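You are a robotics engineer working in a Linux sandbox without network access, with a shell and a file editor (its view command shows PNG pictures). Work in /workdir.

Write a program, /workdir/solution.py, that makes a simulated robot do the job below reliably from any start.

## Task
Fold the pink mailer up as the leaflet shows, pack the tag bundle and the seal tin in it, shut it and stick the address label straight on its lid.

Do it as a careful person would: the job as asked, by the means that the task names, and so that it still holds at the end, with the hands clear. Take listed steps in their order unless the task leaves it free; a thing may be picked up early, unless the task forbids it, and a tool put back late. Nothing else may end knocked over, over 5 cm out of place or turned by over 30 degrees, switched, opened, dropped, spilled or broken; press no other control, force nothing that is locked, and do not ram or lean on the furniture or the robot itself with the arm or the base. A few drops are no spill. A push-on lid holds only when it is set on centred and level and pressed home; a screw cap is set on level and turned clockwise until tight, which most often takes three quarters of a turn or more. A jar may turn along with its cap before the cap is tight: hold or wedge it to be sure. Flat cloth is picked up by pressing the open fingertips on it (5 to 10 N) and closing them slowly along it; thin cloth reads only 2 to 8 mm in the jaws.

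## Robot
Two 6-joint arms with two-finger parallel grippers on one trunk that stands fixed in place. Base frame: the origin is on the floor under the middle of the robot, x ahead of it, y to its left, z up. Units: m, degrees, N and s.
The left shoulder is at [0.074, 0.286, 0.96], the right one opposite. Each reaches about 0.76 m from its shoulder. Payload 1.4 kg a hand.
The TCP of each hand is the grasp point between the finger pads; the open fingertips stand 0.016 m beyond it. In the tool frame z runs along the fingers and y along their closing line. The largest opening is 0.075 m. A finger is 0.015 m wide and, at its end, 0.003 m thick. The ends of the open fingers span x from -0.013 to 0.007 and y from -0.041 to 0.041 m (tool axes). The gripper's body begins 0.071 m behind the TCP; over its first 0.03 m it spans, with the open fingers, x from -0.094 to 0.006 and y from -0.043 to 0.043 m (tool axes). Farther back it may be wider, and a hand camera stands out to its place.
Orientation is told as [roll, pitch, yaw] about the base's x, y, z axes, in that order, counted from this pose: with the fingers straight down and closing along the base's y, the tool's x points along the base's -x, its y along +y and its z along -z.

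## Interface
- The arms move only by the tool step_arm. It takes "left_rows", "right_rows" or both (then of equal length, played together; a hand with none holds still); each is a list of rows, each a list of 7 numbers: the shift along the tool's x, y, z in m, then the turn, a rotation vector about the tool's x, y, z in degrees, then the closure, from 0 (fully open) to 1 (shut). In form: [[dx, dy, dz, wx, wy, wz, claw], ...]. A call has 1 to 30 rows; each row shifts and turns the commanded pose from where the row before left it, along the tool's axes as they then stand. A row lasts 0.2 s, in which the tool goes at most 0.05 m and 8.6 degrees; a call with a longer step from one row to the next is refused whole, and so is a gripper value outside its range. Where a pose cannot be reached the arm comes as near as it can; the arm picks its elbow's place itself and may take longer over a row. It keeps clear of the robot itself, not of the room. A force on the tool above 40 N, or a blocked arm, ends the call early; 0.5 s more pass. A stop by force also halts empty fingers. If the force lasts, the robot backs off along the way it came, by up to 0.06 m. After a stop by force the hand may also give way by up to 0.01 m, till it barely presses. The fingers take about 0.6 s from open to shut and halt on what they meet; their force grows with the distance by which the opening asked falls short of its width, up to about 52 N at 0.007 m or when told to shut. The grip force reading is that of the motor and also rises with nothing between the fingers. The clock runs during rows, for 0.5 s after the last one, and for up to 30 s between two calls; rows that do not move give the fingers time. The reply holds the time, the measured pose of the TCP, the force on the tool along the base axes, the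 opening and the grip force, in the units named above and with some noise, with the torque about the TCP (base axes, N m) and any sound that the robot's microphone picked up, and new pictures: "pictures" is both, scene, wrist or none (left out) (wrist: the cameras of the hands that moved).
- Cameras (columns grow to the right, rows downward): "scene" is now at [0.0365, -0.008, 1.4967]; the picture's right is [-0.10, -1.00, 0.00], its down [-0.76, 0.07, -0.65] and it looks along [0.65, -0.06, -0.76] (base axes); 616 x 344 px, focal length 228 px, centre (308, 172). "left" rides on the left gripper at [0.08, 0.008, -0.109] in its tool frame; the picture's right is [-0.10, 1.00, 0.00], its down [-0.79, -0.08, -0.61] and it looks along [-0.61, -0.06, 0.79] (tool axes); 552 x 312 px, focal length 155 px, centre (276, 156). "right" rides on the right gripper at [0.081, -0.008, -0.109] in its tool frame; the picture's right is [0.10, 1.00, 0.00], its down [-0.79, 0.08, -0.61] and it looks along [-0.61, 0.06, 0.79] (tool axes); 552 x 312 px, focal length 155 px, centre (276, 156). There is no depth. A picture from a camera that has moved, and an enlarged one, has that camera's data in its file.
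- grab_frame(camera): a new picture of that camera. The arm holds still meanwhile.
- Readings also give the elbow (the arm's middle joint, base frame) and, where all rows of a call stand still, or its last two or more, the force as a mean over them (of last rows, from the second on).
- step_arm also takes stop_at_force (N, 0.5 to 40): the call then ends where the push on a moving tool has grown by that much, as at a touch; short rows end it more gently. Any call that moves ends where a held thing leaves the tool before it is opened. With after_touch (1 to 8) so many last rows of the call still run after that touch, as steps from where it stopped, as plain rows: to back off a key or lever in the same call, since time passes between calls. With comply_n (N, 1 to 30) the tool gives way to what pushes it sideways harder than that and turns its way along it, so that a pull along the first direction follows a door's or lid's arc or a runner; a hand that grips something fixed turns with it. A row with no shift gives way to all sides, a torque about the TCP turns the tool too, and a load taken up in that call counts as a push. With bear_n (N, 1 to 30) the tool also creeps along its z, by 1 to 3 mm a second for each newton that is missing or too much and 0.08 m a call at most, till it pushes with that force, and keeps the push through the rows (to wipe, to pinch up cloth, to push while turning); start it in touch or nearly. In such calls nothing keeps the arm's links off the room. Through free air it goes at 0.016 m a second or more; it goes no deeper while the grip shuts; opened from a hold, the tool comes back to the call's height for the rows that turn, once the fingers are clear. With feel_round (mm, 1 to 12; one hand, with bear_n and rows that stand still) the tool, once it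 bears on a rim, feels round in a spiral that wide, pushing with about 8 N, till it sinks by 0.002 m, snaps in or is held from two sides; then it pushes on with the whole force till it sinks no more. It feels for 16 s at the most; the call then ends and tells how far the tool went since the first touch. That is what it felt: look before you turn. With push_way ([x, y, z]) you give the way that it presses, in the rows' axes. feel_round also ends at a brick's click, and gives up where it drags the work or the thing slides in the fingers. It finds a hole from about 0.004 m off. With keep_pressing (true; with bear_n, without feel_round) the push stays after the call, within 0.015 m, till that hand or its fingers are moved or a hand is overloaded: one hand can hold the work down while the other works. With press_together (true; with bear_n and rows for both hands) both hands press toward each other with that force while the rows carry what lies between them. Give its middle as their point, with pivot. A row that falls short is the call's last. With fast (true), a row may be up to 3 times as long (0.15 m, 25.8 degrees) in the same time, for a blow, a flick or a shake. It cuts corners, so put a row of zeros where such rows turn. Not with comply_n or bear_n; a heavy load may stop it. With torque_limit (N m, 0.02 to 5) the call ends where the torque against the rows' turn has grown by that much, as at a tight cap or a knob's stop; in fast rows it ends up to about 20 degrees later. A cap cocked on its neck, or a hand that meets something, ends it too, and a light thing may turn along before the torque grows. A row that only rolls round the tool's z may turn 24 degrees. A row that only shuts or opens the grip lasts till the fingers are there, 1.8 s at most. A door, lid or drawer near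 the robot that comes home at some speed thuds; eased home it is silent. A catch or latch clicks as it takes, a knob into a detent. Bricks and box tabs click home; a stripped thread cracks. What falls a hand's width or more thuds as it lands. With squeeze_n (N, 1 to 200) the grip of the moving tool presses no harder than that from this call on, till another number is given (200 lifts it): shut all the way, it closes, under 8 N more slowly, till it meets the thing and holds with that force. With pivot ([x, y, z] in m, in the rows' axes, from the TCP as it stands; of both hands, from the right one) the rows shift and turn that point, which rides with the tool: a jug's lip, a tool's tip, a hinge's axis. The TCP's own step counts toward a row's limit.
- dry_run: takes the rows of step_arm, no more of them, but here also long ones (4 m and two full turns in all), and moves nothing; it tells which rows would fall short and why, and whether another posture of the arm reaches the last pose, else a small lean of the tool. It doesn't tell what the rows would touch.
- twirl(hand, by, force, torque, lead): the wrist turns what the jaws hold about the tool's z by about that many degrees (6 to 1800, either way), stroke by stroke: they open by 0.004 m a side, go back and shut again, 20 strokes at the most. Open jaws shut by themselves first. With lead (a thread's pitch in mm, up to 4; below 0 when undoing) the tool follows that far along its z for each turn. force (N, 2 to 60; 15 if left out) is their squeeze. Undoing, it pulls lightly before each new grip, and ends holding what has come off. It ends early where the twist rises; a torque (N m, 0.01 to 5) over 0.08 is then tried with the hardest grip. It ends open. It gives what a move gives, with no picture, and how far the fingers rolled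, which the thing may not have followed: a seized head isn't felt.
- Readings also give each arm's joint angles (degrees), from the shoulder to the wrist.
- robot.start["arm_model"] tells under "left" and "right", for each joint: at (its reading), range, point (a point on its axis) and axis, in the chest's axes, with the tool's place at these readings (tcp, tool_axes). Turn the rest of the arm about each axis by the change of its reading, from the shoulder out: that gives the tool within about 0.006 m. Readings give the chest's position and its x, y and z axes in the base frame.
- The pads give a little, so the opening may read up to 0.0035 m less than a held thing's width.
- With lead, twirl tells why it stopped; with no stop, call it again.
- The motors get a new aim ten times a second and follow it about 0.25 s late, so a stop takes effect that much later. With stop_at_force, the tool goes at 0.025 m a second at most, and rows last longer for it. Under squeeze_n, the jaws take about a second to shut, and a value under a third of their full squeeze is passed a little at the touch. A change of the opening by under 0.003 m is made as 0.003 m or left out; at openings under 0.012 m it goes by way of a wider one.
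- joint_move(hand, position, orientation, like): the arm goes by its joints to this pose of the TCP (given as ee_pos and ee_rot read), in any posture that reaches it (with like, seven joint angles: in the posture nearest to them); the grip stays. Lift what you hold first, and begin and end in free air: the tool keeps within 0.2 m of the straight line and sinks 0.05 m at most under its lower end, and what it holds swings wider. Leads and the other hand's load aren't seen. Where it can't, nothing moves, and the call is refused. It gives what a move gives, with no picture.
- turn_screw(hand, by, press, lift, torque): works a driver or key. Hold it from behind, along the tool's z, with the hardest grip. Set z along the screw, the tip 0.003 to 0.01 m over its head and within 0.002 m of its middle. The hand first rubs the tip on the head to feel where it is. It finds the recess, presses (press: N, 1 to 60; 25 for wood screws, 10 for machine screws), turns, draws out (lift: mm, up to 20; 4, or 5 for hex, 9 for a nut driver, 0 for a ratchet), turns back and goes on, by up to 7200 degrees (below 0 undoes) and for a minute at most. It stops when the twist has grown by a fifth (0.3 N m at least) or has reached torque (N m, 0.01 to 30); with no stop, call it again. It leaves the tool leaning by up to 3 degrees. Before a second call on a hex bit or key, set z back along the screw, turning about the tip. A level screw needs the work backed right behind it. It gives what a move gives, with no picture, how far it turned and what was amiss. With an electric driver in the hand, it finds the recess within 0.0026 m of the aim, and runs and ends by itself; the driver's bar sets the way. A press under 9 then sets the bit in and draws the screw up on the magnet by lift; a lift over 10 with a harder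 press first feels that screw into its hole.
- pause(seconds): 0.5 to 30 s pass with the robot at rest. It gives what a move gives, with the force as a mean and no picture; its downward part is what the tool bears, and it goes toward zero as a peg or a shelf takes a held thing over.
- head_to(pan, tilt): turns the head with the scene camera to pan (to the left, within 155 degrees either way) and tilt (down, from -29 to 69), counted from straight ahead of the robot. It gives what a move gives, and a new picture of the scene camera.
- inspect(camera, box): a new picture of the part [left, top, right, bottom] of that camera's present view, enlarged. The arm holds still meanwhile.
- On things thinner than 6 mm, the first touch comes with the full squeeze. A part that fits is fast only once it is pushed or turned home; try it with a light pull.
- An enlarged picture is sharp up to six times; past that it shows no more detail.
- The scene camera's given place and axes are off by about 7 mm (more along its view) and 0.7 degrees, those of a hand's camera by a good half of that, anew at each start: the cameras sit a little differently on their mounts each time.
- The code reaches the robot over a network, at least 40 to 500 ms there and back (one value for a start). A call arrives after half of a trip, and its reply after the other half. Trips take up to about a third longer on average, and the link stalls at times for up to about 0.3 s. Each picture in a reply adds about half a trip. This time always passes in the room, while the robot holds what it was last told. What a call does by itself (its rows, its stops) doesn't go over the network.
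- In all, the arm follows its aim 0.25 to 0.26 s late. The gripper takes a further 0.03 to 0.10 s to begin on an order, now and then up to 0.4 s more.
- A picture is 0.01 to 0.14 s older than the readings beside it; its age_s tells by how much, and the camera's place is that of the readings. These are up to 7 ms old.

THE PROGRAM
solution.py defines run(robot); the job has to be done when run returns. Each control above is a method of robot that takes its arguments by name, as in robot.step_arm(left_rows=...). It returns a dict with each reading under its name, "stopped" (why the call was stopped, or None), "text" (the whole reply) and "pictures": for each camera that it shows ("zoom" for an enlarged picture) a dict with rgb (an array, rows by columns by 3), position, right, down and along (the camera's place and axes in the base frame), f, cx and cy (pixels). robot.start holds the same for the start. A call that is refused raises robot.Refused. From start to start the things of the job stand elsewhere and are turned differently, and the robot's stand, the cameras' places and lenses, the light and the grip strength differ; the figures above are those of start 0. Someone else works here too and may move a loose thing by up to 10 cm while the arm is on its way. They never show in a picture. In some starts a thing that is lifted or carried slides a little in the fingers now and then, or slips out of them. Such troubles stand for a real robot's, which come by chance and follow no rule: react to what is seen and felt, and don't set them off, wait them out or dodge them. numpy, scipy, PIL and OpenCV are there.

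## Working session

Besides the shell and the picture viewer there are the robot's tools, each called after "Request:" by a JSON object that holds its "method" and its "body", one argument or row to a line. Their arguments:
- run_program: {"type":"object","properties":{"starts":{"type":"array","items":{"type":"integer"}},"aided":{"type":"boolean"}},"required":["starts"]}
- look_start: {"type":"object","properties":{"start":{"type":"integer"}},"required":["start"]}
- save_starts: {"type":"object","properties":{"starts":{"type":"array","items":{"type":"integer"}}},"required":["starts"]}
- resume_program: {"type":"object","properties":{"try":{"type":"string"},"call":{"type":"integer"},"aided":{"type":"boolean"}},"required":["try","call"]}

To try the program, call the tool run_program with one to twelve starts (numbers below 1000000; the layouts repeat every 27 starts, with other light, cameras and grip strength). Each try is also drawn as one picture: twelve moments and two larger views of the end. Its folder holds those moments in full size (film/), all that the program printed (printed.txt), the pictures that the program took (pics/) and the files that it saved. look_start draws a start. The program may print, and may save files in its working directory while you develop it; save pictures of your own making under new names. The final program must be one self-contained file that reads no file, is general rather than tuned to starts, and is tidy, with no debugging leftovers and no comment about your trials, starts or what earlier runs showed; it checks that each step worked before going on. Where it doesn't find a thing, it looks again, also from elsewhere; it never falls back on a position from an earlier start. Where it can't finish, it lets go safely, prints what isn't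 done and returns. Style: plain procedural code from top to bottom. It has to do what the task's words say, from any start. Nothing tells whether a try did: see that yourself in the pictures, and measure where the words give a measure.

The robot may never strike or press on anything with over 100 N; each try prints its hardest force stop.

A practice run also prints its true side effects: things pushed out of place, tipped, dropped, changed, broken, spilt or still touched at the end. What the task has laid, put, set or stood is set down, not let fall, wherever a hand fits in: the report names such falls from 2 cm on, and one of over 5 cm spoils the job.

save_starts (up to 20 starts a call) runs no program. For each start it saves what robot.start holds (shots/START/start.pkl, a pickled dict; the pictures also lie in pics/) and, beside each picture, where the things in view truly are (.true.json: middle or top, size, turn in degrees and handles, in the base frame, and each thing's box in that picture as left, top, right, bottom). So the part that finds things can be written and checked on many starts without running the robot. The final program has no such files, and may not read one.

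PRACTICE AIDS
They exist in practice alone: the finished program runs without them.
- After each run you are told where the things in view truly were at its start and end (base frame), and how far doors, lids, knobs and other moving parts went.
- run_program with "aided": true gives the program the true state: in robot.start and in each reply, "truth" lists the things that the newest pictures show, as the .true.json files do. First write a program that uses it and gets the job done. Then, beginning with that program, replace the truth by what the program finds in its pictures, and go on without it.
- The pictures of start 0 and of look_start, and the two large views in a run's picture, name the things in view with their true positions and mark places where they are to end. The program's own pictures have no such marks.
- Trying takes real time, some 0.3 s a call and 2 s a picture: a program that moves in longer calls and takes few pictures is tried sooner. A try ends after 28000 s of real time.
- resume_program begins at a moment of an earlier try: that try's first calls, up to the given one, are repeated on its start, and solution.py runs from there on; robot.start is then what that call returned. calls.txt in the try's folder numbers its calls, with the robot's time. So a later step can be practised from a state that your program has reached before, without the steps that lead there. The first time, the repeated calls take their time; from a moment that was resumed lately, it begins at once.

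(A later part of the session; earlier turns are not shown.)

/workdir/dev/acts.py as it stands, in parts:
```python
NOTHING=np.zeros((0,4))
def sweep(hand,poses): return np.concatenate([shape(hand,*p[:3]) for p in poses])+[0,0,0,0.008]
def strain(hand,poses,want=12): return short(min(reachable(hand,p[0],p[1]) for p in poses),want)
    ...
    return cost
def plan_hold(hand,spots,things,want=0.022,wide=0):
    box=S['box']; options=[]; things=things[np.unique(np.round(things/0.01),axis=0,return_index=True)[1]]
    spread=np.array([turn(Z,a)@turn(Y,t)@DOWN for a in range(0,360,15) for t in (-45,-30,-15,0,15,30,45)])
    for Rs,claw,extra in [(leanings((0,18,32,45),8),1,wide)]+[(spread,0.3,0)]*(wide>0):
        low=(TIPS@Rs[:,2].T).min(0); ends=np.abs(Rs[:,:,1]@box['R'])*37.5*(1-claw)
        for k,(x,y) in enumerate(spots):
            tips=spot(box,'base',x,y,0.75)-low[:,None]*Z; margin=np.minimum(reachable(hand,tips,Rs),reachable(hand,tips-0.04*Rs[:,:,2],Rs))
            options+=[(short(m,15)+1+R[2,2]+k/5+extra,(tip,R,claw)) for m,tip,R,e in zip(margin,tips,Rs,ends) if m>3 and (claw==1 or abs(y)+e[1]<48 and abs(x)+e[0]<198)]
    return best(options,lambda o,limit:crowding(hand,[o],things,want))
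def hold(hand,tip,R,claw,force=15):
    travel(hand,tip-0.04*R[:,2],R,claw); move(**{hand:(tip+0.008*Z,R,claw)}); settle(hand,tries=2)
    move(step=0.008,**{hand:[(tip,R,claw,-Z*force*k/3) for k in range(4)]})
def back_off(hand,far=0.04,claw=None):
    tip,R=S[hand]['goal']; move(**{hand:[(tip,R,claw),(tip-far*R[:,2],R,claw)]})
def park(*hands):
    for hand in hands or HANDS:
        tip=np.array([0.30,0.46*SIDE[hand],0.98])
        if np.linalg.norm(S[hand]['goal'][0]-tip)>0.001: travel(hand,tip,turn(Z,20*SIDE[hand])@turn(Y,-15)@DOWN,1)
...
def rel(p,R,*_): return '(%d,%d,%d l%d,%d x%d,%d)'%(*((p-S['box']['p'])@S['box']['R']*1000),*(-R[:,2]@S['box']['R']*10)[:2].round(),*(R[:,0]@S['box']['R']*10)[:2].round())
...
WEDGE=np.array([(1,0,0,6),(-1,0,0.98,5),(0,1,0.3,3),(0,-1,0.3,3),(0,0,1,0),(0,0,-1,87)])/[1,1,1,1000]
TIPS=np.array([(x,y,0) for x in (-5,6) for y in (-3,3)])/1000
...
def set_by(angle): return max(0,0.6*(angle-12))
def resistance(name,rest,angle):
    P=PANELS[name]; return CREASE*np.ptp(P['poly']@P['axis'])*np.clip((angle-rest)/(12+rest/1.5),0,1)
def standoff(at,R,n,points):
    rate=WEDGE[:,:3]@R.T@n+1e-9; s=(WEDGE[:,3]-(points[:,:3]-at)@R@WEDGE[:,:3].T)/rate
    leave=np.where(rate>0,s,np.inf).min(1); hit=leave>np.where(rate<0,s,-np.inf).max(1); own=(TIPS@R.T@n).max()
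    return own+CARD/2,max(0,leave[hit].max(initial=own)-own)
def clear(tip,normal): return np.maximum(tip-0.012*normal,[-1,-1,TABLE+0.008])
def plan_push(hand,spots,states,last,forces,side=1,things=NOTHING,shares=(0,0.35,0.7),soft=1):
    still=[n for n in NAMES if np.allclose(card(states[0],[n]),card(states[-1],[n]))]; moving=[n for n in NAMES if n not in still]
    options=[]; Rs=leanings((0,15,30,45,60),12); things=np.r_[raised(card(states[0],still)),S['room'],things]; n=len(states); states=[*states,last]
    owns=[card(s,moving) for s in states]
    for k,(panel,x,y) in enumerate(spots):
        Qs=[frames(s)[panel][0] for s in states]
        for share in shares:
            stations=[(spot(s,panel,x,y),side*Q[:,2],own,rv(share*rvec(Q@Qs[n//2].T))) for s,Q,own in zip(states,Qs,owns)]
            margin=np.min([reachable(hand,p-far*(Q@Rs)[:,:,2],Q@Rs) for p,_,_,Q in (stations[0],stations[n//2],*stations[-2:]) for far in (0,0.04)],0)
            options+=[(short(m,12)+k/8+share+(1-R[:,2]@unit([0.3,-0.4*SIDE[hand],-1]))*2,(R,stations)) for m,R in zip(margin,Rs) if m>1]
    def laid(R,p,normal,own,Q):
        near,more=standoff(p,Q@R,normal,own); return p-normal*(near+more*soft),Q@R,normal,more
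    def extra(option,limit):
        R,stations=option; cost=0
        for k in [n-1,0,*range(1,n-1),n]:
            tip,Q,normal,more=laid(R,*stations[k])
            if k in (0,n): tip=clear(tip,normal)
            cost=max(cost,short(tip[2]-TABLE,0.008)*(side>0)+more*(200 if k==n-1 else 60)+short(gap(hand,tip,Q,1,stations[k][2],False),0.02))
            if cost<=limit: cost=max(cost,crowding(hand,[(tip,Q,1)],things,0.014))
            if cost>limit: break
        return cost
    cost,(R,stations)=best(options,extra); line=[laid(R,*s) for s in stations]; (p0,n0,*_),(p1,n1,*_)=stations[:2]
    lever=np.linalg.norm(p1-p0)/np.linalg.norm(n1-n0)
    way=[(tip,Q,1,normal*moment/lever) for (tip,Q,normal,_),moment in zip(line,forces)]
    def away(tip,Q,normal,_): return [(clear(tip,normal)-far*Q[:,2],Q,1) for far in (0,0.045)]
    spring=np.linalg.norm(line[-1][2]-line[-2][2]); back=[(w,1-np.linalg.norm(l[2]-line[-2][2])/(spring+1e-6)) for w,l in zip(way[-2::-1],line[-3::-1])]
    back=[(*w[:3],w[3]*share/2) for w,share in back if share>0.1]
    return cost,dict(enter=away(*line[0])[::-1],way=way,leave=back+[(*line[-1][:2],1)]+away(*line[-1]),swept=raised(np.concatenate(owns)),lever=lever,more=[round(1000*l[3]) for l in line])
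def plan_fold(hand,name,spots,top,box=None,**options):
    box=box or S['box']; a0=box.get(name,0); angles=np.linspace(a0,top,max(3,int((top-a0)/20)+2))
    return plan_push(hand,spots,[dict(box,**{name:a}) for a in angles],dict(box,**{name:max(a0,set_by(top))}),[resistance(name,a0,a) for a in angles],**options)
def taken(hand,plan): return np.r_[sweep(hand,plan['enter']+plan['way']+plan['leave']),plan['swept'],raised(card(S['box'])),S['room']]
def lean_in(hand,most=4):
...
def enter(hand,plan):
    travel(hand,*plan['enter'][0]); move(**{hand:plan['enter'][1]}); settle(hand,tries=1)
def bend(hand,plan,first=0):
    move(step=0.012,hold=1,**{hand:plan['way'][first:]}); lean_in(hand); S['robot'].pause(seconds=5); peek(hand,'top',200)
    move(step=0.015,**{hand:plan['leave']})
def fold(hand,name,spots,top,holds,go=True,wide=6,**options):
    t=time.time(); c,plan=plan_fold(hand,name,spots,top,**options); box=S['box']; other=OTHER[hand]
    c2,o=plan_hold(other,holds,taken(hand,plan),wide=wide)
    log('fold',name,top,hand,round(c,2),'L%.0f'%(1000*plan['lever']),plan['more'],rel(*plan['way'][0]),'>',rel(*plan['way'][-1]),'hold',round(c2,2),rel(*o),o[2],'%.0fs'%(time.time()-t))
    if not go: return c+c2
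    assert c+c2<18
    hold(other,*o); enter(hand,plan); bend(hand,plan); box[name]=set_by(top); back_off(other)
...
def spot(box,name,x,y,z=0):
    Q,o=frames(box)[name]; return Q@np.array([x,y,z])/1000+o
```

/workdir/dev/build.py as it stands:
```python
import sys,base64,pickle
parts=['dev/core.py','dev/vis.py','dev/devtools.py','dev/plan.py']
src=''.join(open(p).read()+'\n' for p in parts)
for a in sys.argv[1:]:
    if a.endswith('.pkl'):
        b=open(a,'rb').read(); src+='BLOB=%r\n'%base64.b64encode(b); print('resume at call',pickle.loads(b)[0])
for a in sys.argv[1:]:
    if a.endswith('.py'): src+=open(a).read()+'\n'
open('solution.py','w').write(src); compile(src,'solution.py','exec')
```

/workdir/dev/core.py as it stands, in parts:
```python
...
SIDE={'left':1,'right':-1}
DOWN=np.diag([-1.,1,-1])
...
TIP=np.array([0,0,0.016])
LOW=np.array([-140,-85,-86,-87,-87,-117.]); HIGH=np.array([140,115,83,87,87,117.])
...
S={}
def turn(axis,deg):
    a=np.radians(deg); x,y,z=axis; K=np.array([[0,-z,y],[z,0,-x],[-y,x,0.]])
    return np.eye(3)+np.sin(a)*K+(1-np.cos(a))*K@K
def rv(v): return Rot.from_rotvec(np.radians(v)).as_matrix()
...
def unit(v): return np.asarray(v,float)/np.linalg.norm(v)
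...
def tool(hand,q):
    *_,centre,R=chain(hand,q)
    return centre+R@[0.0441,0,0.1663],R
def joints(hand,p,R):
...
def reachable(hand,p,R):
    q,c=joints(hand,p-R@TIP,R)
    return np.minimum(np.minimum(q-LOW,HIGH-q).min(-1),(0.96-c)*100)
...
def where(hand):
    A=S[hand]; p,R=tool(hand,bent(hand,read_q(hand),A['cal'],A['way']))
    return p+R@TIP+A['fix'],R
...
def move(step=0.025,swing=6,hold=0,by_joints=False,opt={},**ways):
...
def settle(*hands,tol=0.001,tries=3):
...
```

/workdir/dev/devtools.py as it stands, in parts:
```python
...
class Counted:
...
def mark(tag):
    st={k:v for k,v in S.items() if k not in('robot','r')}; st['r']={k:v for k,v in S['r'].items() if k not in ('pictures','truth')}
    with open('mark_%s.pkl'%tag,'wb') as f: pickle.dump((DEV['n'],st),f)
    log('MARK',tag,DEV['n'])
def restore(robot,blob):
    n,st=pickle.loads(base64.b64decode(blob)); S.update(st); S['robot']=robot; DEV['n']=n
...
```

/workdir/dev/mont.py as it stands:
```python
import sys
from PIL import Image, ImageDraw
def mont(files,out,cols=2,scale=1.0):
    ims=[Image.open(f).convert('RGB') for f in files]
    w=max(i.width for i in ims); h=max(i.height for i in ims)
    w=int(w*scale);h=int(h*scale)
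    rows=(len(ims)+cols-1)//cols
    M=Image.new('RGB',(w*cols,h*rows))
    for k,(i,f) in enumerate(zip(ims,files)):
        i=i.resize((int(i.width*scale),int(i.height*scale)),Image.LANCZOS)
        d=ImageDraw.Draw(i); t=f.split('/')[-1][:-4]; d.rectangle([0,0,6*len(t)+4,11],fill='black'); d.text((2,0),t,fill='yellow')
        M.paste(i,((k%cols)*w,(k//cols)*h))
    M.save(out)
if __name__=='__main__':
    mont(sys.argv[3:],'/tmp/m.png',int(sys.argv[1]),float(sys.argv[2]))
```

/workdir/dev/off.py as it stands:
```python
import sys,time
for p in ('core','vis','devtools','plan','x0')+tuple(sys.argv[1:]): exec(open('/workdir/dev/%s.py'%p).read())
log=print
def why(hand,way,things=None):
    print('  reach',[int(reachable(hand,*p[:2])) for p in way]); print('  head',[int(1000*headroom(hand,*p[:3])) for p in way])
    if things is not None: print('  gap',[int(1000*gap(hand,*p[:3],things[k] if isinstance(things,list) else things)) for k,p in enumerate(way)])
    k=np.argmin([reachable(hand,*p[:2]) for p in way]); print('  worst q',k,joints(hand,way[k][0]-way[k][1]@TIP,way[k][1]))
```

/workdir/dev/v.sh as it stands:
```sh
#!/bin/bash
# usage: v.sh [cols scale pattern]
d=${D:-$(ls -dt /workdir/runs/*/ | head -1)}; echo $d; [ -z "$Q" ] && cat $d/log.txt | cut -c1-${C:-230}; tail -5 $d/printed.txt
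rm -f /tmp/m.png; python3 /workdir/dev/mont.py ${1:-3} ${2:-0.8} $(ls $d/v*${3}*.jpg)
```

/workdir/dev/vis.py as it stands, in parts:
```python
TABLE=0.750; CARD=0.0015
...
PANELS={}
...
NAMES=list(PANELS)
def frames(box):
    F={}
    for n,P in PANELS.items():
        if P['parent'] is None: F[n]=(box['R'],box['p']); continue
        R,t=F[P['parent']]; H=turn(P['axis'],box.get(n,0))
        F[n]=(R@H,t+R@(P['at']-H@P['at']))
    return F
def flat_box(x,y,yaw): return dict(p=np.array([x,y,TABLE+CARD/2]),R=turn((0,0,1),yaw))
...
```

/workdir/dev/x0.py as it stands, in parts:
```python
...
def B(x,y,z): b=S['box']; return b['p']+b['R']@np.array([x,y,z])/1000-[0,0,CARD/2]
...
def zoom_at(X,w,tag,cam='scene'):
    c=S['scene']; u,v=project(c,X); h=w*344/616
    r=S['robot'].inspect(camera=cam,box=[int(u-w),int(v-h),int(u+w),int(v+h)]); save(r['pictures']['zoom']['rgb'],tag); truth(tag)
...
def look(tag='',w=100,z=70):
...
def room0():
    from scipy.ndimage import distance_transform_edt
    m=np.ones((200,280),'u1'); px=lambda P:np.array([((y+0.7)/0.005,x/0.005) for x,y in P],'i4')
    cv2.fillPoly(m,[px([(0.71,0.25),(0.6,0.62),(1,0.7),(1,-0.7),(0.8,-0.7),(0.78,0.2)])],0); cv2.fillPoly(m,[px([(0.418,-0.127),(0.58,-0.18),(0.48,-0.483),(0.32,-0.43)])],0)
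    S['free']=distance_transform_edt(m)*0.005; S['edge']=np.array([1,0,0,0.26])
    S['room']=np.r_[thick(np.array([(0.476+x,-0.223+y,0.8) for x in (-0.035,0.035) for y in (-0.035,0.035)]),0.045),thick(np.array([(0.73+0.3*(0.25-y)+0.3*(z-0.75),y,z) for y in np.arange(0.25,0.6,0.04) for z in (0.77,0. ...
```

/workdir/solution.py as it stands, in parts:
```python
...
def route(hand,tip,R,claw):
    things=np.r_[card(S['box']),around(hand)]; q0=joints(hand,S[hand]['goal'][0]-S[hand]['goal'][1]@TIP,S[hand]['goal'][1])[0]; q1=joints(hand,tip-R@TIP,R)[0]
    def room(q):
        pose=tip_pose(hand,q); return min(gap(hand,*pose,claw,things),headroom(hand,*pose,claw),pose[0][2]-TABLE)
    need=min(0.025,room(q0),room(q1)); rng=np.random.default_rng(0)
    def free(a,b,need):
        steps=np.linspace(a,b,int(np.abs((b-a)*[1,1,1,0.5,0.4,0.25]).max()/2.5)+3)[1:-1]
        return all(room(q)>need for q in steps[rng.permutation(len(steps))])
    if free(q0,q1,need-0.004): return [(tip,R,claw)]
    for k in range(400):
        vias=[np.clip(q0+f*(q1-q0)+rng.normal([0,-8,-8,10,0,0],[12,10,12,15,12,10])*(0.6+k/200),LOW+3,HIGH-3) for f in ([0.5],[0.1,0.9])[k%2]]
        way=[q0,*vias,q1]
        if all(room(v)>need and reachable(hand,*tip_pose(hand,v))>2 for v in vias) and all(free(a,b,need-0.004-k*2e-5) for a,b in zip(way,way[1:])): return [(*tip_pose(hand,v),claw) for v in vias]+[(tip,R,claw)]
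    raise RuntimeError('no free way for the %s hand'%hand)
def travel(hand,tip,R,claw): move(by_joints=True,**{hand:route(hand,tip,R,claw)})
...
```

Request:
{"method": "resume_program", "body": {
  "try": "runs/043_start0",
  "call": 60,
  "aided": true
}}

```text
start 0: the program ran to its end; ended at 388 s after 99 calls; force stops 0; side effects: none; picture: runs/044_start0/film.png
truly, at the start (base frame, m): pink mailer middle [0.428, 0.124, 0.751], turned -103.0 degrees; tag bundle middle [0.436, -0.348, 0.768], turned -18.0 degrees; pink mailer inside top [0.432, 0.123, 0.752], turned -103.0 degrees; seal tin middle [0.412, -0.421, 0.767], turned -18.0 degrees; address label middle [0.464, -0.262, 0.834], turned -18.0 degrees; pink mailer right front ear middle [0.322, 0.038, 0.751], turned to -0.0 degrees (shut 90.0, open 0.0); pink mailer front wall middle [0.345, 0.143, 0.751], turned to 0.0 degrees (shut 90.0, open 0.0); pink mailer right outer wall middle [0.401, 0.012, 0.751], turned to -0.0 degrees (shut 90.0, open 0.0); pink mailer right wall top middle [0.394, -0.019, 0.751], turned to 0.0 degrees (shut 90.0, open 0.0); pink mailer right inner wall middle [0.387, -0.049, 0.751], turned to 0.0 degrees (shut 90.0, open 0.0); pink mailer right back ear middle [0.484, -0.001, 0.751], turned to 0.0 degrees (shut 90.0, open 0.0); pink mailer left front ear middle [0.371, 0.248, 0.751], turned to -0.0 degrees (shut 90.0, open 0.0); pink mailer back wall middle [0.511, 0.104, 0.751], turned to -0.0 degrees (shut 90.0, open 0.0); pink mailer left outer wall middle [0.454, 0.236, 0.751], turned to -0.0 degrees (shut 90.0, open 0.0); pink mailer left wall top middle [0.461, 0.266, 0.751], turned to 0.0 degrees (shut 90.0, open 0.0); label feeder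 middle [0.476, -0.223, 0.796], turned -18.0 degrees
truly, at the end (base frame, m): pink mailer middle [0.443, 0.137, 0.751], turned -79.0 degrees; tag bundle middle [0.436, -0.348, 0.768], turned -18.0 degrees; pink mailer inside top [0.447, 0.138, 0.752], turned -79.0 degrees; seal tin middle [0.412, -0.421, 0.767], turned -18.0 degrees; address label middle [0.464, -0.262, 0.834], turned -18.0 degrees; pink mailer left inner wall middle [0.408, 0.311, 0.752], turned to 1.1 degrees (shut 90.0, open 0.0); pink mailer left front ear middle [0.371, 0.232, 0.778], turned to 10.5 degrees (shut 90.0, open 0.0); pink mailer left wall top middle [0.414, 0.28, 0.751], turned to 1.2 degrees (shut 90.0, open 0.0); swap goods board middle [0.45, -0.305, 0.754], turned -18.0 degrees; pink mailer left outer wall middle [0.42, 0.25, 0.751], turned to 0.0 degrees (shut 90.0, open 0.0); pink mailer left lid wing middle [0.541, 0.258, 0.846], turned to 12.4 degrees (shut 90.0, open 0.0); pink mailer left back ear middle [0.493, 0.257, 0.773], turned to -1.4 degrees (shut 90.0, open 0.0); label feeder middle [0.476, -0.223, 0.796], turned -18.0 degrees; pink mailer front wall middle [0.388, 0.126, 0.78], turned to 89.8 degrees (shut 90.0, open 0.0); pink mailer lid middle [0.563, 0.161, 0.842], turned to 1.0 degrees (shut 90.0, open 0.0); pink mailer tuck flap middle [0.609, 0.171, 0.908], turned to 0.1 degrees (shut 90.0, open 0.0)
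truly, parts that move: pink mailer right front ear turns from 90 (shut) to 0 (open) degrees: -0 at the start, -35.4 to 14.8 on the way, 3.5 at the end; pink mailer front wall turns from 90 (shut) to 0 (open) degrees: 0 at the start, 0 to 151.8 on the way, 89.8 at the end; pink mailer right outer wall turns from 90 (shut) to 0 (open) degrees: -0 at the start, -3 to 0.8 on the way, 0 at the end; pink mailer right wall top turns from 90 (shut) to 0 (open) degrees: 0 at the start, -0.1 to 2.2 on the way, 1.1 at the end; pink mailer right inner wall turns from 90 (shut) to 0 (open) degrees: 0 at the start, 0 to 0.5 on the way, 0.5 at the end; pink mailer right back ear turns from 90 (shut) to 0 (open) degrees: 0 at the start, -10.8 to 140.1 on the way, 72.6 at the end; pink mailer left front ear turns from 90 (shut) to 0 (open) degrees: -0 at the start, -35.4 to 22.5 on the way, 10.5 at the end; pink mailer back wall turns from 90 (shut) to 0 (open) degrees: -0 at the start, -0 to 84.7 on the way, 53.5 at the end
```

```bash
cd /workdir; C=330 dev/v.sh 3 0.8
```

```text
/workdir/runs/044_start0/
[60] fold front 156 right 0.45 L42 [5, 0, 0, 0, 0, 0, 0, 0] (59,-93,23 l3,-4 x7,7) > (59,-18,19 l3,-4 x7,7) hold 2.27 (-39,24,2 l0,-3 x-2,-10) 0.3 1s
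[71]   lean in 4.0 + 3.4 N
[73]    T top 406 132 751 -80 t0 | front 152 back 49 fearL -35 fearR -35
[78]    T front2 406 132 751 -80 t0 | front 90 fearL -17 wingL 16
[78] MARK d 78
[78] fold back 152 left 4.93 L94 [18, 7, 2, 1, 0, 0, 0, 2] (-69,135,55 l-8,0 x3,-9) > (-70,-23,50 l-8,-3 x3,-9) hold 4.61 (169,0,4 l5,-5 x5,-5) 0.3 2s
[87]   lean in 1.8 + 0.7 N
[89]    T top 405 132 751 -80 t0 | front 87 lid 12 fearL -17 bearL -11 wingL 12 fearR -17 bearR -11
[95]    T back2 406 133 751 -80 t0 | front 87 lid 2 fearL -17 bearL -1 wingL 12
[95] MARK e 95
[95] fold fearR 155 right 1.2 L38 [10, 7, 3, 0, 0, 0, 0, 0, 0, 0] (122,-67,23 l3,1 x-9,-3) > (51,-34,25 l3,1 x-9,-3) hold 1.8 (-99,0,3 l0,-5 x1,-9) 0.3 1s
[104]   lean in 1.4 + 0.0 N
[106]    T top 413 139 752 -75 t1 | front 106 back 84 fearL -17 bearL -1 outerL 1 wingL 12 fearR 15 bearR -1 outerR -3
[111]    T fearR 419 140 751 -71 t0 | front 90 lid 2 fearL -17 bearL -1 wingL 12
[111] MARK f 111
[111] fold fearL 155 left 2.1 L38 [20, 11, 6, 0, 0, 0, 0, 0, 0, 0, 0] (-116,-81,23 l-7,2 x7,-2) > (-51,-34,24 l-7,2 x7,-2) hold 3.01 (99,0,3 l0,-5 x-1,-9) 0.3 1s
[120]   lean in 1.4 + 0.0 N
[122]    T top 437 134 752 -78 t0 | front 99 back 81 fearL 22 outerL -2 topL 2 innerL 1 fearR 4 bearR -1
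[127]    T fearL 439 135 751 -80 t0 | front 90 lid 2 fearL 11 bearL -1 topL 1 innerL 1 wingL 12
[127] MARK g 127
[127] fold bearR 155 right 8.01 L39 [22, 15, 9, 3, 0, 0, 0, 0, 0, 0] (122,74,22 l4,-6 x-3,-8) > (50,38,25 l4,-6 x-3,-8) hold 3.64 (-45,0,3 l0,-5 x1,-9) 0.3 1s
[136]   lean in 1.4 + 0.0 N
[138]    T top 441 138 751 -78 t0 | front 90 back 68 fearL 11 bearL -1 topL 1 fearR 4 bearR 140 wingR 1
[143]    T bearR 442 138 751 -78 t0 | front 90 lid 1 fearL 11 bearL -1 topL 1 innerL 1 wingL 12
[143] MARK h 143
[143] fold bearL 155 left 3.54 L38 [11, 8, 6, 1, 0, 0, 0, 0, 0, 0] (-121,71,22 l-7,-3 x0,-9) > (-50,39,25 l-1,-7 x7,-5) hold 5.5 (99,-19,2 l0,-3 x1,-10) 0.3 1s
[152]   lean in 1.4 + 0.0 N
[154]    T top 443 137 751 -79 t0 | front 90 back 53 lid 1 fearL 10 bearL -1 topL 1 fearR 4 bearR 73
[159]    T bearL 443 137 751 -79 t0 | front 90 lid 1 fearL 10 bearL -1 topL 1 innerL 1 wingL 12
[159] MARK i 159
```

View /tmp/m.png

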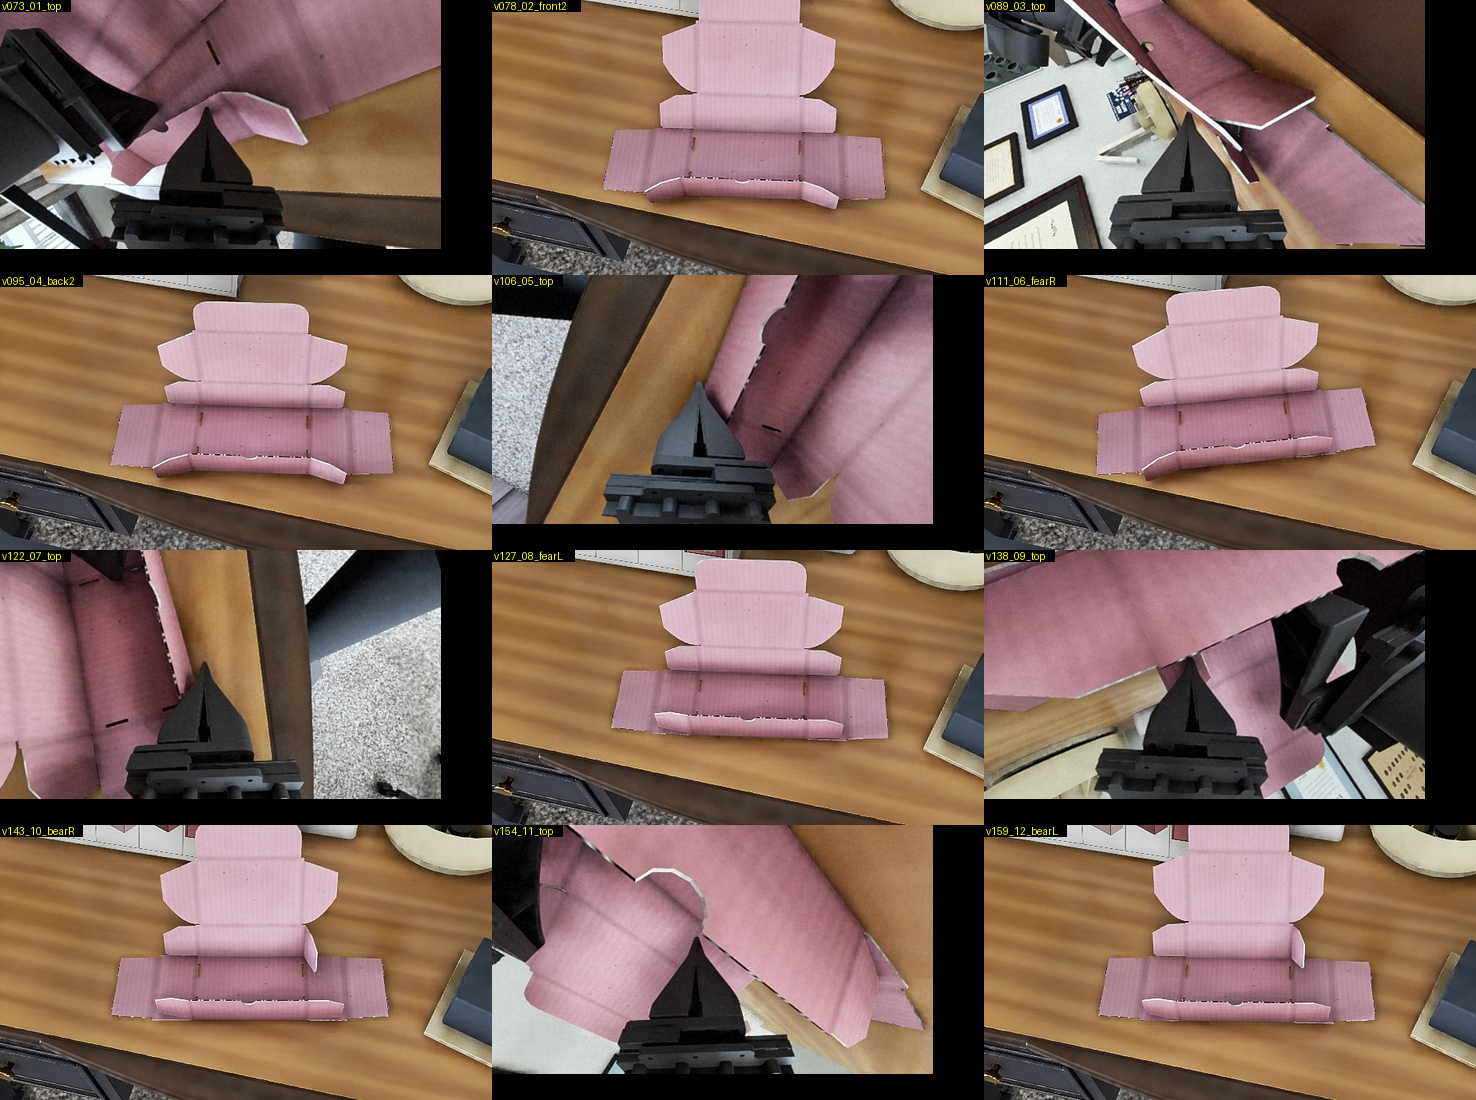

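```bash
cd /workdir; cp dev/plan.py dev/plan_old.py; cp dev/acts.py dev/acts_old2.py
cat > dev/plan.py <<'E'
OTHER={'left':'right','right':'left'}
FINGER=np.array([(x,3+0.3*d,-d) for d in (0,15,35,60,85) for x in (6,0.5-0.49*d,-5-0.98*d)])/1000
BODY=np.array([(x,y,-d) for x in (6,-27,-60,-94) for y in (-43,0,43) for d in (87,117)])/1000
BALLS=np.array([(-44,0,-130),(-44,0,-160),(85,0,-133),(50,0,-150),(15,0,-155),(-44,0,-182)])/1000
RADII=np.array([33,36,25,16,18]+[40]*8)/1000
NOTHING=np.zeros((0,4))
def thick(points,r=0.): return np.concatenate([points,np.broadcast_to(r,points.shape[:-1])[...,None]],-1)
def carried(points,tip,R): return tip[...,None,:]+points@np.swapaxes(R,-1,-2)
def arm_balls(hand,tip,R):
    q=np.radians(joints(hand,tip-R@TIP,R)[0]); a,f,ph=np.moveaxis(np.cumsum(q[...,1:4],-1),-1,0)[...,None]
    out=np.stack([np.cos(q[...,0]),np.sin(q[...,0]),0*q[...,0]],-1); near=carried(BALLS,tip,R); centre=near[...,-1,:]
    elbow=[0.06,0.3*SIDE[hand],0.96]+out*(0.02+0.264*np.sin(a))+Z*0.264*np.cos(a); wrist=centre-0.074*(out*np.cos(ph)-Z*np.sin(ph))
    return thick(np.concatenate([near,(centre+0.045*(out*np.sin(ph)+Z*np.cos(ph)))[...,None,:],np.linspace(wrist,elbow,6,axis=-2)],-2),RADII)
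def shape(hand,tip,R,claw):
    finger=FINGER+[0,0.0375*(1-claw),0]
    return np.concatenate([thick(carried(np.r_[finger,finger*[1,-1,1],BODY],tip,R)),arm_balls(hand,tip,R)],-2)
def gap(hand,tip,R,claw,things,fingers=True):
    x,y,z=np.moveaxis((things[:,:3]-tip[...,None,:])@R*1000,-1,0); y=np.abs(y); w=y-37.5*(1-claw)
    near=np.max([x-6,-94-x,y-43,z+87,-117-z],0)
    if fingers: near=np.minimum(near,np.max([x-6,(0.98*z-5-x)/1.4,-w,(w-3+0.3*z)/1.04,z,-z-87],0))
    balls=arm_balls(hand,tip,R); apart=cdist(balls[...,:3].reshape(-1,3),things[:,:3]).reshape(*balls.shape[:-1],-1)
    return (np.minimum(near/1000,(apart-RADII[:,None]).min(-2))-things[:,3]).min(-1,initial=1)
def headroom(hand,tip,R,claw):
    s=shape(hand,tip,R,claw); x,_,z,r=np.moveaxis(s,-1,0); high=np.linalg.norm(s[...,:3]-tip[...,None,:],axis=-1)>0.065
    ahead,off=x-0.152,np.abs(z-0.825)-0.04
    stand=np.hypot(np.maximum(ahead,0),np.maximum(off,0))+np.minimum(np.maximum(ahead,off),0)-r
    return np.minimum((z-r+~high).min(-1)-TABLE+0.012*(tip[...,2]<TABLE),stand.min(-1))
def panel_points(P):
    poly=P['poly']; rim=[np.linspace(a,b,int(np.linalg.norm(b-a)/0.009)+1,endpoint=False) for a,b in zip(poly,np.roll(poly,-1,0))]
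    grid=[(x,y,0) for x in np.arange(poly[:,0].min()+0.008,poly[:,0].max(),0.016) for y in np.arange(poly[:,1].min()+0.008,poly[:,1].max(),0.016) if cv2.pointPolygonTest(poly[:,:2].astype('f4'),(x,y),False)>0]
    return np.concatenate(rim+[np.reshape(grid,(-1,3))])
POINTS={n:panel_points(P) for n,P in PANELS.items()}
def card(box,names=NAMES):
    F=frames(box)
    return thick(np.concatenate([np.zeros((0,3))]+[POINTS[n]@F[n][0].T+F[n][1] for n in names]),CARD/2)
def branch(name): return [name]+[m for n,P in PANELS.items() if P['parent']==name for m in branch(n)]
def raised(points): return points[points[:,2]>TABLE+0.004]
def thinned(things): return things[np.unique(np.round(things/0.012),axis=0,return_index=True)[1]]
def around(hand):
    o=OTHER[hand]
    return np.r_[shape(o,*S[o]['goal'],S[o]['claw'])+[0,0,0,0.008],S['room']]
def leanings(tilts,rolls=16):
    return np.array([rv(t*turn(Z,a)[:,0])@turn(Z,r)@DOWN for t in tilts for a in np.linspace(0,360,max(1,round(t*0.45)),endpoint=False) for r in np.arange(rolls)*360/rolls])
def short(value,want): return np.maximum(0,1-value/want)**2*10
def trouble(hand,tip,R,claw,things,want=0.02):
    return short(reachable(hand,tip,R),12)+3*short(headroom(hand,tip,R,claw),0.02)+short(gap(hand,tip,R,claw,things),want)
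def best(options,extra):
    top=(np.inf,None)
    for cost,option in sorted(options,key=lambda o:o[0]):
        if cost>=top[0]: break
        cost+=extra(option,top[0]-cost)
        if cost<top[0]: top=(cost,option)
    return top
def tip_pose(hand,q):
    p,R=tool(hand,q); return p+R@TIP,R
def route(hand,tip,R,claw):
    things=np.r_[card(S['box']),around(hand)]; q0=joints(hand,S[hand]['goal'][0]-S[hand]['goal'][1]@TIP,S[hand]['goal'][1])[0]; q1=joints(hand,tip-R@TIP,R)[0]
    def room(q):
        pose=tip_pose(hand,q); return min(gap(hand,*pose,claw,things),headroom(hand,*pose,claw),pose[0][2]-TABLE)
    need=min(0.025,room(q0),room(q1)); rng=np.random.default_rng(0)
    def free(a,b,need):
        steps=np.linspace(a,b,int(np.abs((b-a)*[1,1,1,0.5,0.4,0.25]).max()/2.5)+3)[1:-1]
        return all(room(q)>need for q in steps[rng.permutation(len(steps))])
    if free(q0,q1,need-0.004): return [(tip,R,claw)]
    for k in range(400):
        vias=[np.clip(q0+f*(q1-q0)+rng.normal([0,-8,-8,10,0,0],[12,10,12,15,12,10])*(0.6+k/200),LOW+3,HIGH-3) for f in ([0.5],[0.1,0.9])[k%2]]
        way=[q0,*vias,q1]
        if all(room(v)>need and reachable(hand,*tip_pose(hand,v))>2 for v in vias) and all(free(a,b,need-0.004-k*2e-5) for a,b in zip(way,way[1:])): return [(*tip_pose(hand,v),claw) for v in vias]+[(tip,R,claw)]
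    raise RuntimeError('no free way for the %s hand'%hand)
def travel(hand,tip,R,claw): move(by_joints=True,**{hand:route(hand,tip,R,claw)})
E
sed -i '1i from scipy.spatial.distance import cdist' dev/plan.py
python3 - <<'E'
s=open('/workdir/dev/acts.py').read()
a=s.index('def standoff'); b=s.index('def taken')
new='''def standoff(at,R,n,points):
    faces=WEDGE[:,:3]@np.swapaxes(R,-1,-2); rate=(faces@n+1e-9)[...,None]; s=(WEDGE[:,3:]-faces@(points[:,:3]-at).T)/rate
    leave=np.where(rate>0,s,np.inf).min(-2); hit=leave>np.where(rate<0,s,-np.inf).max(-2); own=(n@R@TIPS.T).max(-1)
    return own+CARD/2,np.maximum(0,np.where(hit,leave,0).max(-1)-own)
def clear(tip,normal): return np.maximum(tip-0.012*normal,[-1,-1,TABLE+0.008])
STANCES=leanings((0,13,26,39,52,65),18)
def smoothest(hand,tips,Rs,costs):
    qs=[joints(hand,tip-R@TIP,R)[0] for tip,R in zip(tips,Rs)]; total=costs[0]; links=[]
    for before,after,cost in zip(qs,qs[1:],costs[1:]):
        step=total+cdist(after*[1,1,1,1,1,0.7],before*[1,1,1,1,1,0.7],'sqeuclidean')/30**2; links.append(step.argmin(1)); total=step.min(1)+cost
    picks=[total.argmin()]
    for link in links[::-1]: picks.insert(0,link[picks[0]])
    return total.min(),picks
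def plan_push(hand,spots,states,forces,out,side=1,things=NOTHING):
    still=[n for n in NAMES if np.allclose(card(states[0],[n]),card(states[-1],[n]))]; moving=[n for n in NAMES if n not in still]
    things=thinned(np.r_[raised(card(states[0],still)),S['room'],things]); owns=[card(s,moving) for s in states]; plans=[]
    for rank,(panel,x,y) in enumerate(spots):
        stations=[]
        for k,(state,own) in enumerate(zip(states,owns)):
            at,normal=spot(state,panel,x,y),side*frames(state)[panel][0][:,2]; Rs=STANCES[reachable(hand,at,STANCES)>1]
            if not len(Rs): break
            near,more=standoff(at,Rs,normal,own); tips=at-normal*(near+more)[:,None]
            cost=trouble(hand,tips,Rs,1,things)+short(gap(hand,tips,Rs,1,own,False),0.02)+(more/0.007)**2+short(tips[:,2]-TABLE,0.006)+(1-Rs[:,:,2]@unit([0.3,-0.4*SIDE[hand],-1]))
            if k in (0,out): cost+=trouble(hand,clear(tips,normal)-0.045*Rs[:,:,2],Rs,1,np.r_[things,own],0.012)
            stations.append((tips,Rs,cost,normal,more,at))
        else:
            cost,picks=smoothest(hand,*list(zip(*stations))[:3]); plans.append((cost/len(states)+rank/8,[(s[0][i],s[1][i],s[3],s[4][i],s[5],s[2][i]) for s,i in zip(stations,picks)]))
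    cost,line=min(plans,key=lambda p:p[0]); lever=np.linalg.norm(line[1][4]-line[0][4])/np.linalg.norm(line[1][2]-line[0][2])
    way=[(tip,R,1,normal*moment/lever) for (tip,R,normal,*_),moment in zip(line,forces)]
    def away(tip,R,normal,*_): return [(clear(tip,normal)-far*R[:,2],R,1) for far in (0,0.045)]
    back=[(*way[k][:3],way[k][3]*max(0,k-out-1)/(len(way)-out)/2) for k in range(len(way)-2,out-1,-1)]
    return cost,dict(enter=away(*line[0])[::-1],way=way,leave=back+away(*line[out]),swept=raised(np.concatenate(owns)),lever=lever,more=[round(1000*l[3]) for l in line],costs=[round(l[5],1) for l in line])
def plan_fold(hand,name,spots,top,box=None,**options):
    box=box or S['box']; a0=box.get(name,0); angles=np.linspace(a0,top,max(3,int((top-a0)/18)+2))
    return plan_push(hand,spots,[dict(box,**{name:a}) for a in angles],[resistance(name,a0,a) for a in angles],max(0,np.sum(angles<set_by(top)-5)-1),**options)
'''
s=s[:a]+new+s[b:]
s=s.replace("NOTHING=np.zeros((0,4))\n","")
s+='''def stance(box,right,back,head): return box['R']@rv([-back,right,0])@turn(Z,head+180)@DOWN
def told(tag,c,plan):
    log(tag,'%.2f L%.0f'%(c,1000*plan['lever']),plan['more'],[float(c) for c in plan['costs']],' '.join(rel(*plan['way'][k]) for k in (0,len(plan['way'])//2,-1)))
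'''
open('/workdir/dev/acts.py','w').write(s)
E
cat > /tmp/t.py <<'E'
exec(open('/workdir/dev/off.py').read()); exec(open('/workdir/dev/acts.py').read())
room0(); box=S['box']=dict(flat_box(0.40,0.13,-80),front=48,back=50)
print(len(STANCES))
t=time.time()
told('back',*plan_fold('left','back',[('lid',x,y) for y in (135,) for x in (-60,)],152)); print(time.time()-t)
told('back',*plan_fold('left','back',[('back',x,y) for y in (102,) for x in (-70,)],152)); print(time.time()-t)
told('back',*plan_fold('right','back',[('lid',x,y) for y in (135,) for x in (60,)],152)); print(time.time()-t)
box['back']=76
for h,k,s in (('right','R',1),('left','L',-1)):
  for y in (72,85):
    told('bear'+k,*plan_fold(h,'bear'+k,[('bear'+k,s*120,y)],140))
box.update(back=88,bearR=80,bearL=80,front=80)
for h,k,s in (('right','R',1),('left','L',-1)):
  for y in (-72,-88):
    told('fear'+k,*plan_fold(h,'fear'+k,[('fear'+k,s*120,y)],140))
print(time.time()-t)
E
python3 /tmp/t.py
```

```text
1602
back 7.11 L79 [26, 9, 0, 0, 0, 0, 0] [36.3, 8.6, 1.9, 0.2, 0.2, 0.2, 0.2] (-60,132,38 l-9,1 x0,-10) (-60,47,78 l-5,3 x0,-9) (-60,-12,39 l-5,3 x0,-9)
0.6772441864013672
back 3.89 L46 [17, 8, 0, 0, 0, 0, 0] [11.5, 10.8, 1.0, 0.2, 0.2, 0.2, 0.2] (-70,103,19 l-9,-1 x2,-10) (-69,54,46 l-8,2 x0,-9) (-70,16,24 l-5,3 x0,-9)
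1.3047020435333252
back 15.23 L79 [50, 23, 7, 0, 0, 0, 0] [75.0, 20.5, 4.4, 2.2, 0.4, 0.2, 0.2] (59,150,23 l8,-3 x-4,-9) (60,48,78 l9,0 x0,-10) (59,-11,40 l6,1 x-1,-10)
1.6831574440002441
bearR 0.55 L36 [8, 2, 0, 0, 0, 0, 0, 0, 0] [2.1, 0.2, 0.1, 0.1, 0.0, 0.0, 0.0, 0.0, 0.3] (120,74,11 l6,-1 x-4,-9) (102,29,23 l3,-3 x-8,-7) (58,33,22 l1,-4 x-9,-3)
bearR 0.43 L37 [6, 2, 0, 0, 0, 0, 0, 0, 0] [0.9, 0.2, 0.1, 0.1, 0.0, 0.0, 0.0, 0.0, 0.1] (120,75,25 l8,-1 x-2,-10) (102,32,35 l3,-3 x-8,-7) (58,36,34 l1,-4 x-9,-3)
bearL 0.44 L37 [2, 0, 0, 0, 0, 0, 0, 0, 0] [0.3, 0.1, 0.1, 0.0, 0.0, 0.0, 0.0, 0.0, 0.0] (-120,69,13 l-6,1 x4,-8) (-101,28,23 l-6,-1 x7,-4) (-58,33,22 l-5,-3 x8,-1)
bearL 0.39 L36 [3, 0, 1, 0, 0, 0, 0, 0, 0] [0.2, 0.1, 0.0, 0.0, 0.0, 0.0, 0.1, 0.0, 0.0] (-120,72,25 l-6,1 x6,-6) (-101,31,35 l-6,-1 x7,-4) (-58,36,34 l-5,-3 x8,-1)
fearR 0.43 L37 [2, 0, 1, 0, 0, 0, 0, 1, 0] [0.1, 0.2, 0.0, 0.0, 0.0, 0.1, 0.2, 0.8, 1.1] (120,-65,14 l4,-5 x-9,-4) (100,-26,21 l4,-5 x-5,-8) (60,-30,20 l5,-3 x-2,-9)
fearR 0.21 L36 [2, 0, 0, 0, 0, 0, 0, 0, 0] [0.1, 0.0, 0.0, 0.0, 0.0, 0.0, 0.0, 0.0, 0.7] (120,-69,30 l4,-5 x-8,-6) (100,-29,37 l4,-5 x-5,-8) (60,-32,36 l5,-3 x-2,-9)
fearL 0.25 L36 [3, 0, 0, 0, 0, 0, 0, 0, 0] [0.3, 0.0, 0.0, 0.0, 0.0, 0.0, 0.0, 0.0, 0.3] (-119,-67,14 l-5,-3 x8,-4) (-101,-27,21 l-5,-3 x8,-4) (-58,-31,20 l-6,1 x8,0)
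fearL 0.15 L36 [5, 2, 0, 0, 0, 0, 0, 0, 0] [0.4, 0.1, 0.0, 0.0, 0.0, 0.0, 0.0, 0.0, 0.0] (-120,-70,30 l-4,-1 x9,0) (-102,-30,37 l-4,-1 x9,0) (-59,-33,36 l-4,1 x9,0)
5.780368328094482
```

```bash
cd /workdir; python3 - <<'E'
s=open('/workdir/dev/acts.py').read()
a=s.index('def plan_hold'); b=s.index('def hold')
new='''def ends(claw): return np.r_[TIPS/[1,2,1]+[0,0.0015+0.0375*(1-claw),0],TIPS/[1,2,1]-[0,0.0015+0.0375*(1-claw),0]]
def pick(hand,tips,Rs,claw,things,extra=0,want=0.022):
    ok=reachable(hand,tips,Rs)>2; tips,Rs,extra=tips[ok],Rs[ok],np.broadcast_to(extra,ok.shape)[ok]; things=thinned(things)
    if not ok.any(): return np.inf,None
    cost=trouble(hand,tips,Rs,claw,things,want)+short(reachable(hand,tips-0.04*Rs[:,:,2],Rs),6)+extra+1+Rs[:,2,2]; k=cost.argmin()
    return cost[k],(tips[k],Rs[k],claw)
def plan_hold(hand,spots,things,wide=0):
    box=S['box']; options=[]; spread=np.array([turn(Z,a)@turn(Y,t)@DOWN for a in range(0,360,15) for t in (-45,-30,-15,0,15,30,45)])
    for Rs,claw,extra in [(leanings((0,18,32,45),8),1,wide)]+[(spread,0.3,0)]*(wide>0):
        low=(ends(claw)@Rs[:,2].T).min(0); span=np.abs(Rs[:,:,1]@box['R'])*37.5*(1-claw)
        for k,(x,y) in enumerate(spots):
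            options.append(pick(hand,spot(box,'base',x,y,0.75)-low[:,None]*Z,Rs,claw,things,k/5+extra+99*((abs(y)+span[:,1]>48)|(abs(x)+span[:,0]>198))))
    return min(options,key=lambda o:o[0])
def plan_prop(hand,xs,angle,things):
    box=dict(S['box'],back=angle); normal=frames(box)['back'][0][:,2]; line=STANCES[:,:,1]@box['R']; line*=np.sign(line[:,2:])
    ok=(line[:,2]>0.34)&(line[:,2]<0.6)&(line[:,1]>0.6); Rs,line=STANCES[ok],line[ok]@box['R'].T; options=[]
    for k,x in enumerate(xs):
        tips=spot(box,'base',x,0,0.75)-(ends(0)@Rs[:,2].T).min(0)[:,None]*Z
        tips+=((spot(box,'back',0,56,0.75)-tips)@normal-(normal@Rs@ends(0).T).min(1))[:,None]*box['R'][:,1]/(box['R'][:,1]@normal)
        upper=((tips+0.039*line-box['p'])@box['R'])[:,0]
        options.append(pick(hand,tips,Rs,0,things,k/5+99*(np.abs(upper)>0.072)+short(gap(hand,tips,Rs,0,card(box,branch('lid'))),0.012)))
    return min(options,key=lambda o:o[0])
def prop(hand,tip,R,claw,force=14):
    lower=-R[:,1]*np.sign(R[2,1]); hold(hand,tip+lower*0.0375*0.35,R,0.35,force)
    move(**{hand:[(tip+lower*0.0375*c,R,c,-force*Z) for c in np.linspace(0.35,0,5)[1:]]})
def unprop(hand):
    tip,R=S[hand]['goal']; move(**{hand:(tip-R[:,1]*np.sign(R[2,1])*0.0375*0.35,R,0.35,-5*Z)}); back_off(hand)
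def on_wall(box,x,high,angle,lean,flip,claw,tilt=None):
    R=box['R']@turn(X,90-(tilt or angle))@turn(Y,lean)@turn(Z,flip)@DOWN
    return spot(dict(box,front=angle),'front',x,-56-high),R,claw
def plan_grip(hand,xs,things):
    box=S['box']; options=[]; tilt=max(box['front'],70); others=np.r_[raised(card(box,[n for n in NAMES if n!='front'])),S['room']]; things=thinned(things)
    for k,x in enumerate(xs):
        for lean in np.array([15,25,35,45])*-SIDE[hand]:
            for flip in (0,180):
                first=on_wall(box,x,32,box['front'],lean,flip,0.4,tilt); way=[(first[0]-0.05*first[1][:,2],*first[1:]),first]
                cost=max(trouble(hand,*p,others,0.01) for p in way)+max(trouble(hand,*on_wall(box,x,32,a,lean,flip,1),things,0.022) for a in (80,90))
                options.append((cost+k/5+abs(lean)/60,(way,(x,lean,flip))))
    return min(options,key=lambda o:o[0])
def grip(hand,way,how):
    travel(hand,*way[0]); move(**{hand:way[1]}); settle(hand,tries=1); move(hold=2,**{hand:(None,None,1)}); S['grip']=how
def wall_to(hand,angle,force=12,box=None):
    x,lean,flip=S['grip']; S['box']['front']=angle
    move(step=0.01,swing=4,hold=1,**{hand:(*on_wall(box or S['box'],x,32,angle,lean,flip,1),-force*Z)})
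def ungrip(hand):
    move(**{hand:(None,None,1)}); move(hold=2,**{hand:(None,None,0.2)}); back_off(hand,0.055)
'''
s=s[:a]+new+s[b:]
s=s.replace("log('fold',name,top,hand,round(c,2),'L%.0f'%(1000*plan['lever']),plan['more'],rel(*plan['way'][0]),'>',rel(*plan['way'][-1]),'hold',round(c2,2),rel(*o),o[2],'%.0fs'%(time.time()-t))","c,plan=plan_fold(hand,name,spots,top,things=sweep(other,[o])); told(name,c,plan); log('  hold',round(c2,2),rel(*o),o[2])")
open('/workdir/dev/acts.py','w').write(s)
E
cat > dev/e30.py <<'E'
def back_over(go=True): return fold('left','back',[('back',-70,102),('lid',-60,135)],150,[(130,0),(150,0),(170,0)],go)
def back_ear(hand,go=True,top=140):
    box=S['box']; s=-SIDE[hand]; name='bear'+'LR'[s>0]; other=OTHER[hand]; rest=box['back']; held=dict(box,back=76); spots=[(name,s*120,y) for y in (75,)]
    c,plan=plan_fold(hand,name,spots,top,held); box['back']=76; c2,o=plan_prop(other,[-s*x for x in (10,30,50)],76,np.r_[sweep(hand,plan['way']+plan['leave']),plan['swept'],raised(card(box,[n for n in NAMES if n not in ('back',*branch('lid'))])),S['room']])
    c,plan=plan_fold(hand,name,spots,top,held,things=sweep(other,[o])); told(name,c,plan); log('  prop',round(c2,2),rel(*o)); box['back']=rest
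    if not go: return
    prop(other,*o); box['back']=76; zoom_at(B(0,30,40),90,'prop'); enter(hand,plan); bend(hand,plan); box[name]=set_by(top); park(hand); unprop(other); box['back']=rest
def front_ear(hand,go=True,top=140):
    box=S['box']; s=-SIDE[hand]; name='fear'+'LR'[s>0]; other=OTHER[hand]; held=dict(box,front=80); spots=[(name,s*120,-85)]
    c,plan=plan_fold(hand,name,spots,top,held); c2,o=plan_grip(other,[-s*x for x in (-20,25,40)],np.r_[sweep(hand,plan['way']+plan['leave']),plan['swept'],raised(card(box,branch('back'))),S['room']])
    c,plan=plan_fold(hand,name,spots,top,held,things=sweep(other,[on_wall(box,o[1][0],32,80,*o[1][1:],1)])); told(name,c,plan); log('  grip',round(c2,2),o[1])
    if not go: return
    grip(other,*o); wall_to(other,80); zoom_at(B(0,0,40),90,'grip'); enter(hand,plan); bend(hand,plan); box[name]=set_by(top); park(hand); ungrip(other); box['front']=50
def seen(tag,**guess):
    S['box'].update(guess); park(); look(tag); mark(tag)
def run(robot):
    robot=Counted(robot); restore(robot,BLOB); box=S['box']; box['back']=50
    back_over(); seen('d',back=86)
    back_ear('right'); seen('e'); back_ear('left'); seen('f')
    front_ear('left'); seen('g'); front_ear('right'); seen('h')
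E
cat > /tmp/t.py <<'E'
exec(open('/workdir/dev/off.py').read()); exec(open('/workdir/dev/acts.py').read()); exec(open('/workdir/dev/e30.py').read())
room0(); box=S['box']=dict(flat_box(0.40,0.13,-80),front=48,back=50); t=time.time()
back_over(0); box['back']=88
back_ear('right',0); box['bearR']=78; back_ear('left',0); box['bearL']=78; front_ear('left',0); box['fearL']=78; front_ear('right',0)
print(time.time()-t)
E
python3 /tmp/t.py
```

```text
back 3.95 L46 [17, 9, 0, 0, 0, 0, 0] [11.5, 11.0, 1.2, 0.2, 0.2, 0.2, 0.2] (-70,103,19 l-9,-1 x2,-10) (-70,54,46 l-8,2 x0,-9) (-70,17,25 l-5,3 x0,-9)
  hold 6.45 (169,0,1 l3,-1 x-2,-10) 1
bearR 0.53 L37 [8, 1, 0, 0, 0, 0, 0, 0, 0] [1.6, 0.2, 0.2, 0.0, 0.0, 0.0, 0.0, 0.0, 0.2] (120,75,14 l8,-1 x-2,-10) (102,29,26 l5,-3 x-5,-9) (57,35,24 l2,-6 x-5,-7)
  prop 1.96 (-29,25,20 l-7,-4 x-7,2)
bearL 0.44 L37 [3, 0, 0, 0, 0, 0, 0, 0, 0] [0.4, 0.1, 0.1, 0.0, 0.0, 0.0, 0.1, 0.0, 0.0] (-119,70,15 l-6,1 x4,-8) (-101,29,26 l-6,-1 x7,-4) (-58,34,24 l-5,-3 x8,-1)
  prop 2.8 (9,31,25 l6,-5 x8,2)
fearL 0.16 L36 [6, 1, 0, 0, 0, 0, 0, 0, 0] [0.6, 0.0, 0.0, 0.0, 0.0, 0.0, 0.0, 0.0, 0.0] (-120,-70,26 l-4,-1 x9,0) (-102,-29,34 l-4,-1 x9,0) (-59,-33,33 l-4,1 x9,0)
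  grip 0.95 (25, np.int64(45), 180)
fearR 0.25 L37 [2, 0, 0, 0, 0, 0, 0, 0, 0] [0.1, 0.0, 0.0, 0.0, 0.0, 0.1, 0.0, 0.1, 0.7] (120,-67,27 l4,-5 x-9,-4) (102,-29,34 l4,-5 x-9,-4) (60,-32,33 l5,-3 x-2,-9)
  grip 0.79 (-25, np.int64(-35), 0)
7.6372151374816895
```

```bash
cd /workdir; python3 dev/build.py dev/x0.py dev/acts.py dev/e30.py runs/043_start0/mark_c.pkl
```

```text
resume at call 60
```

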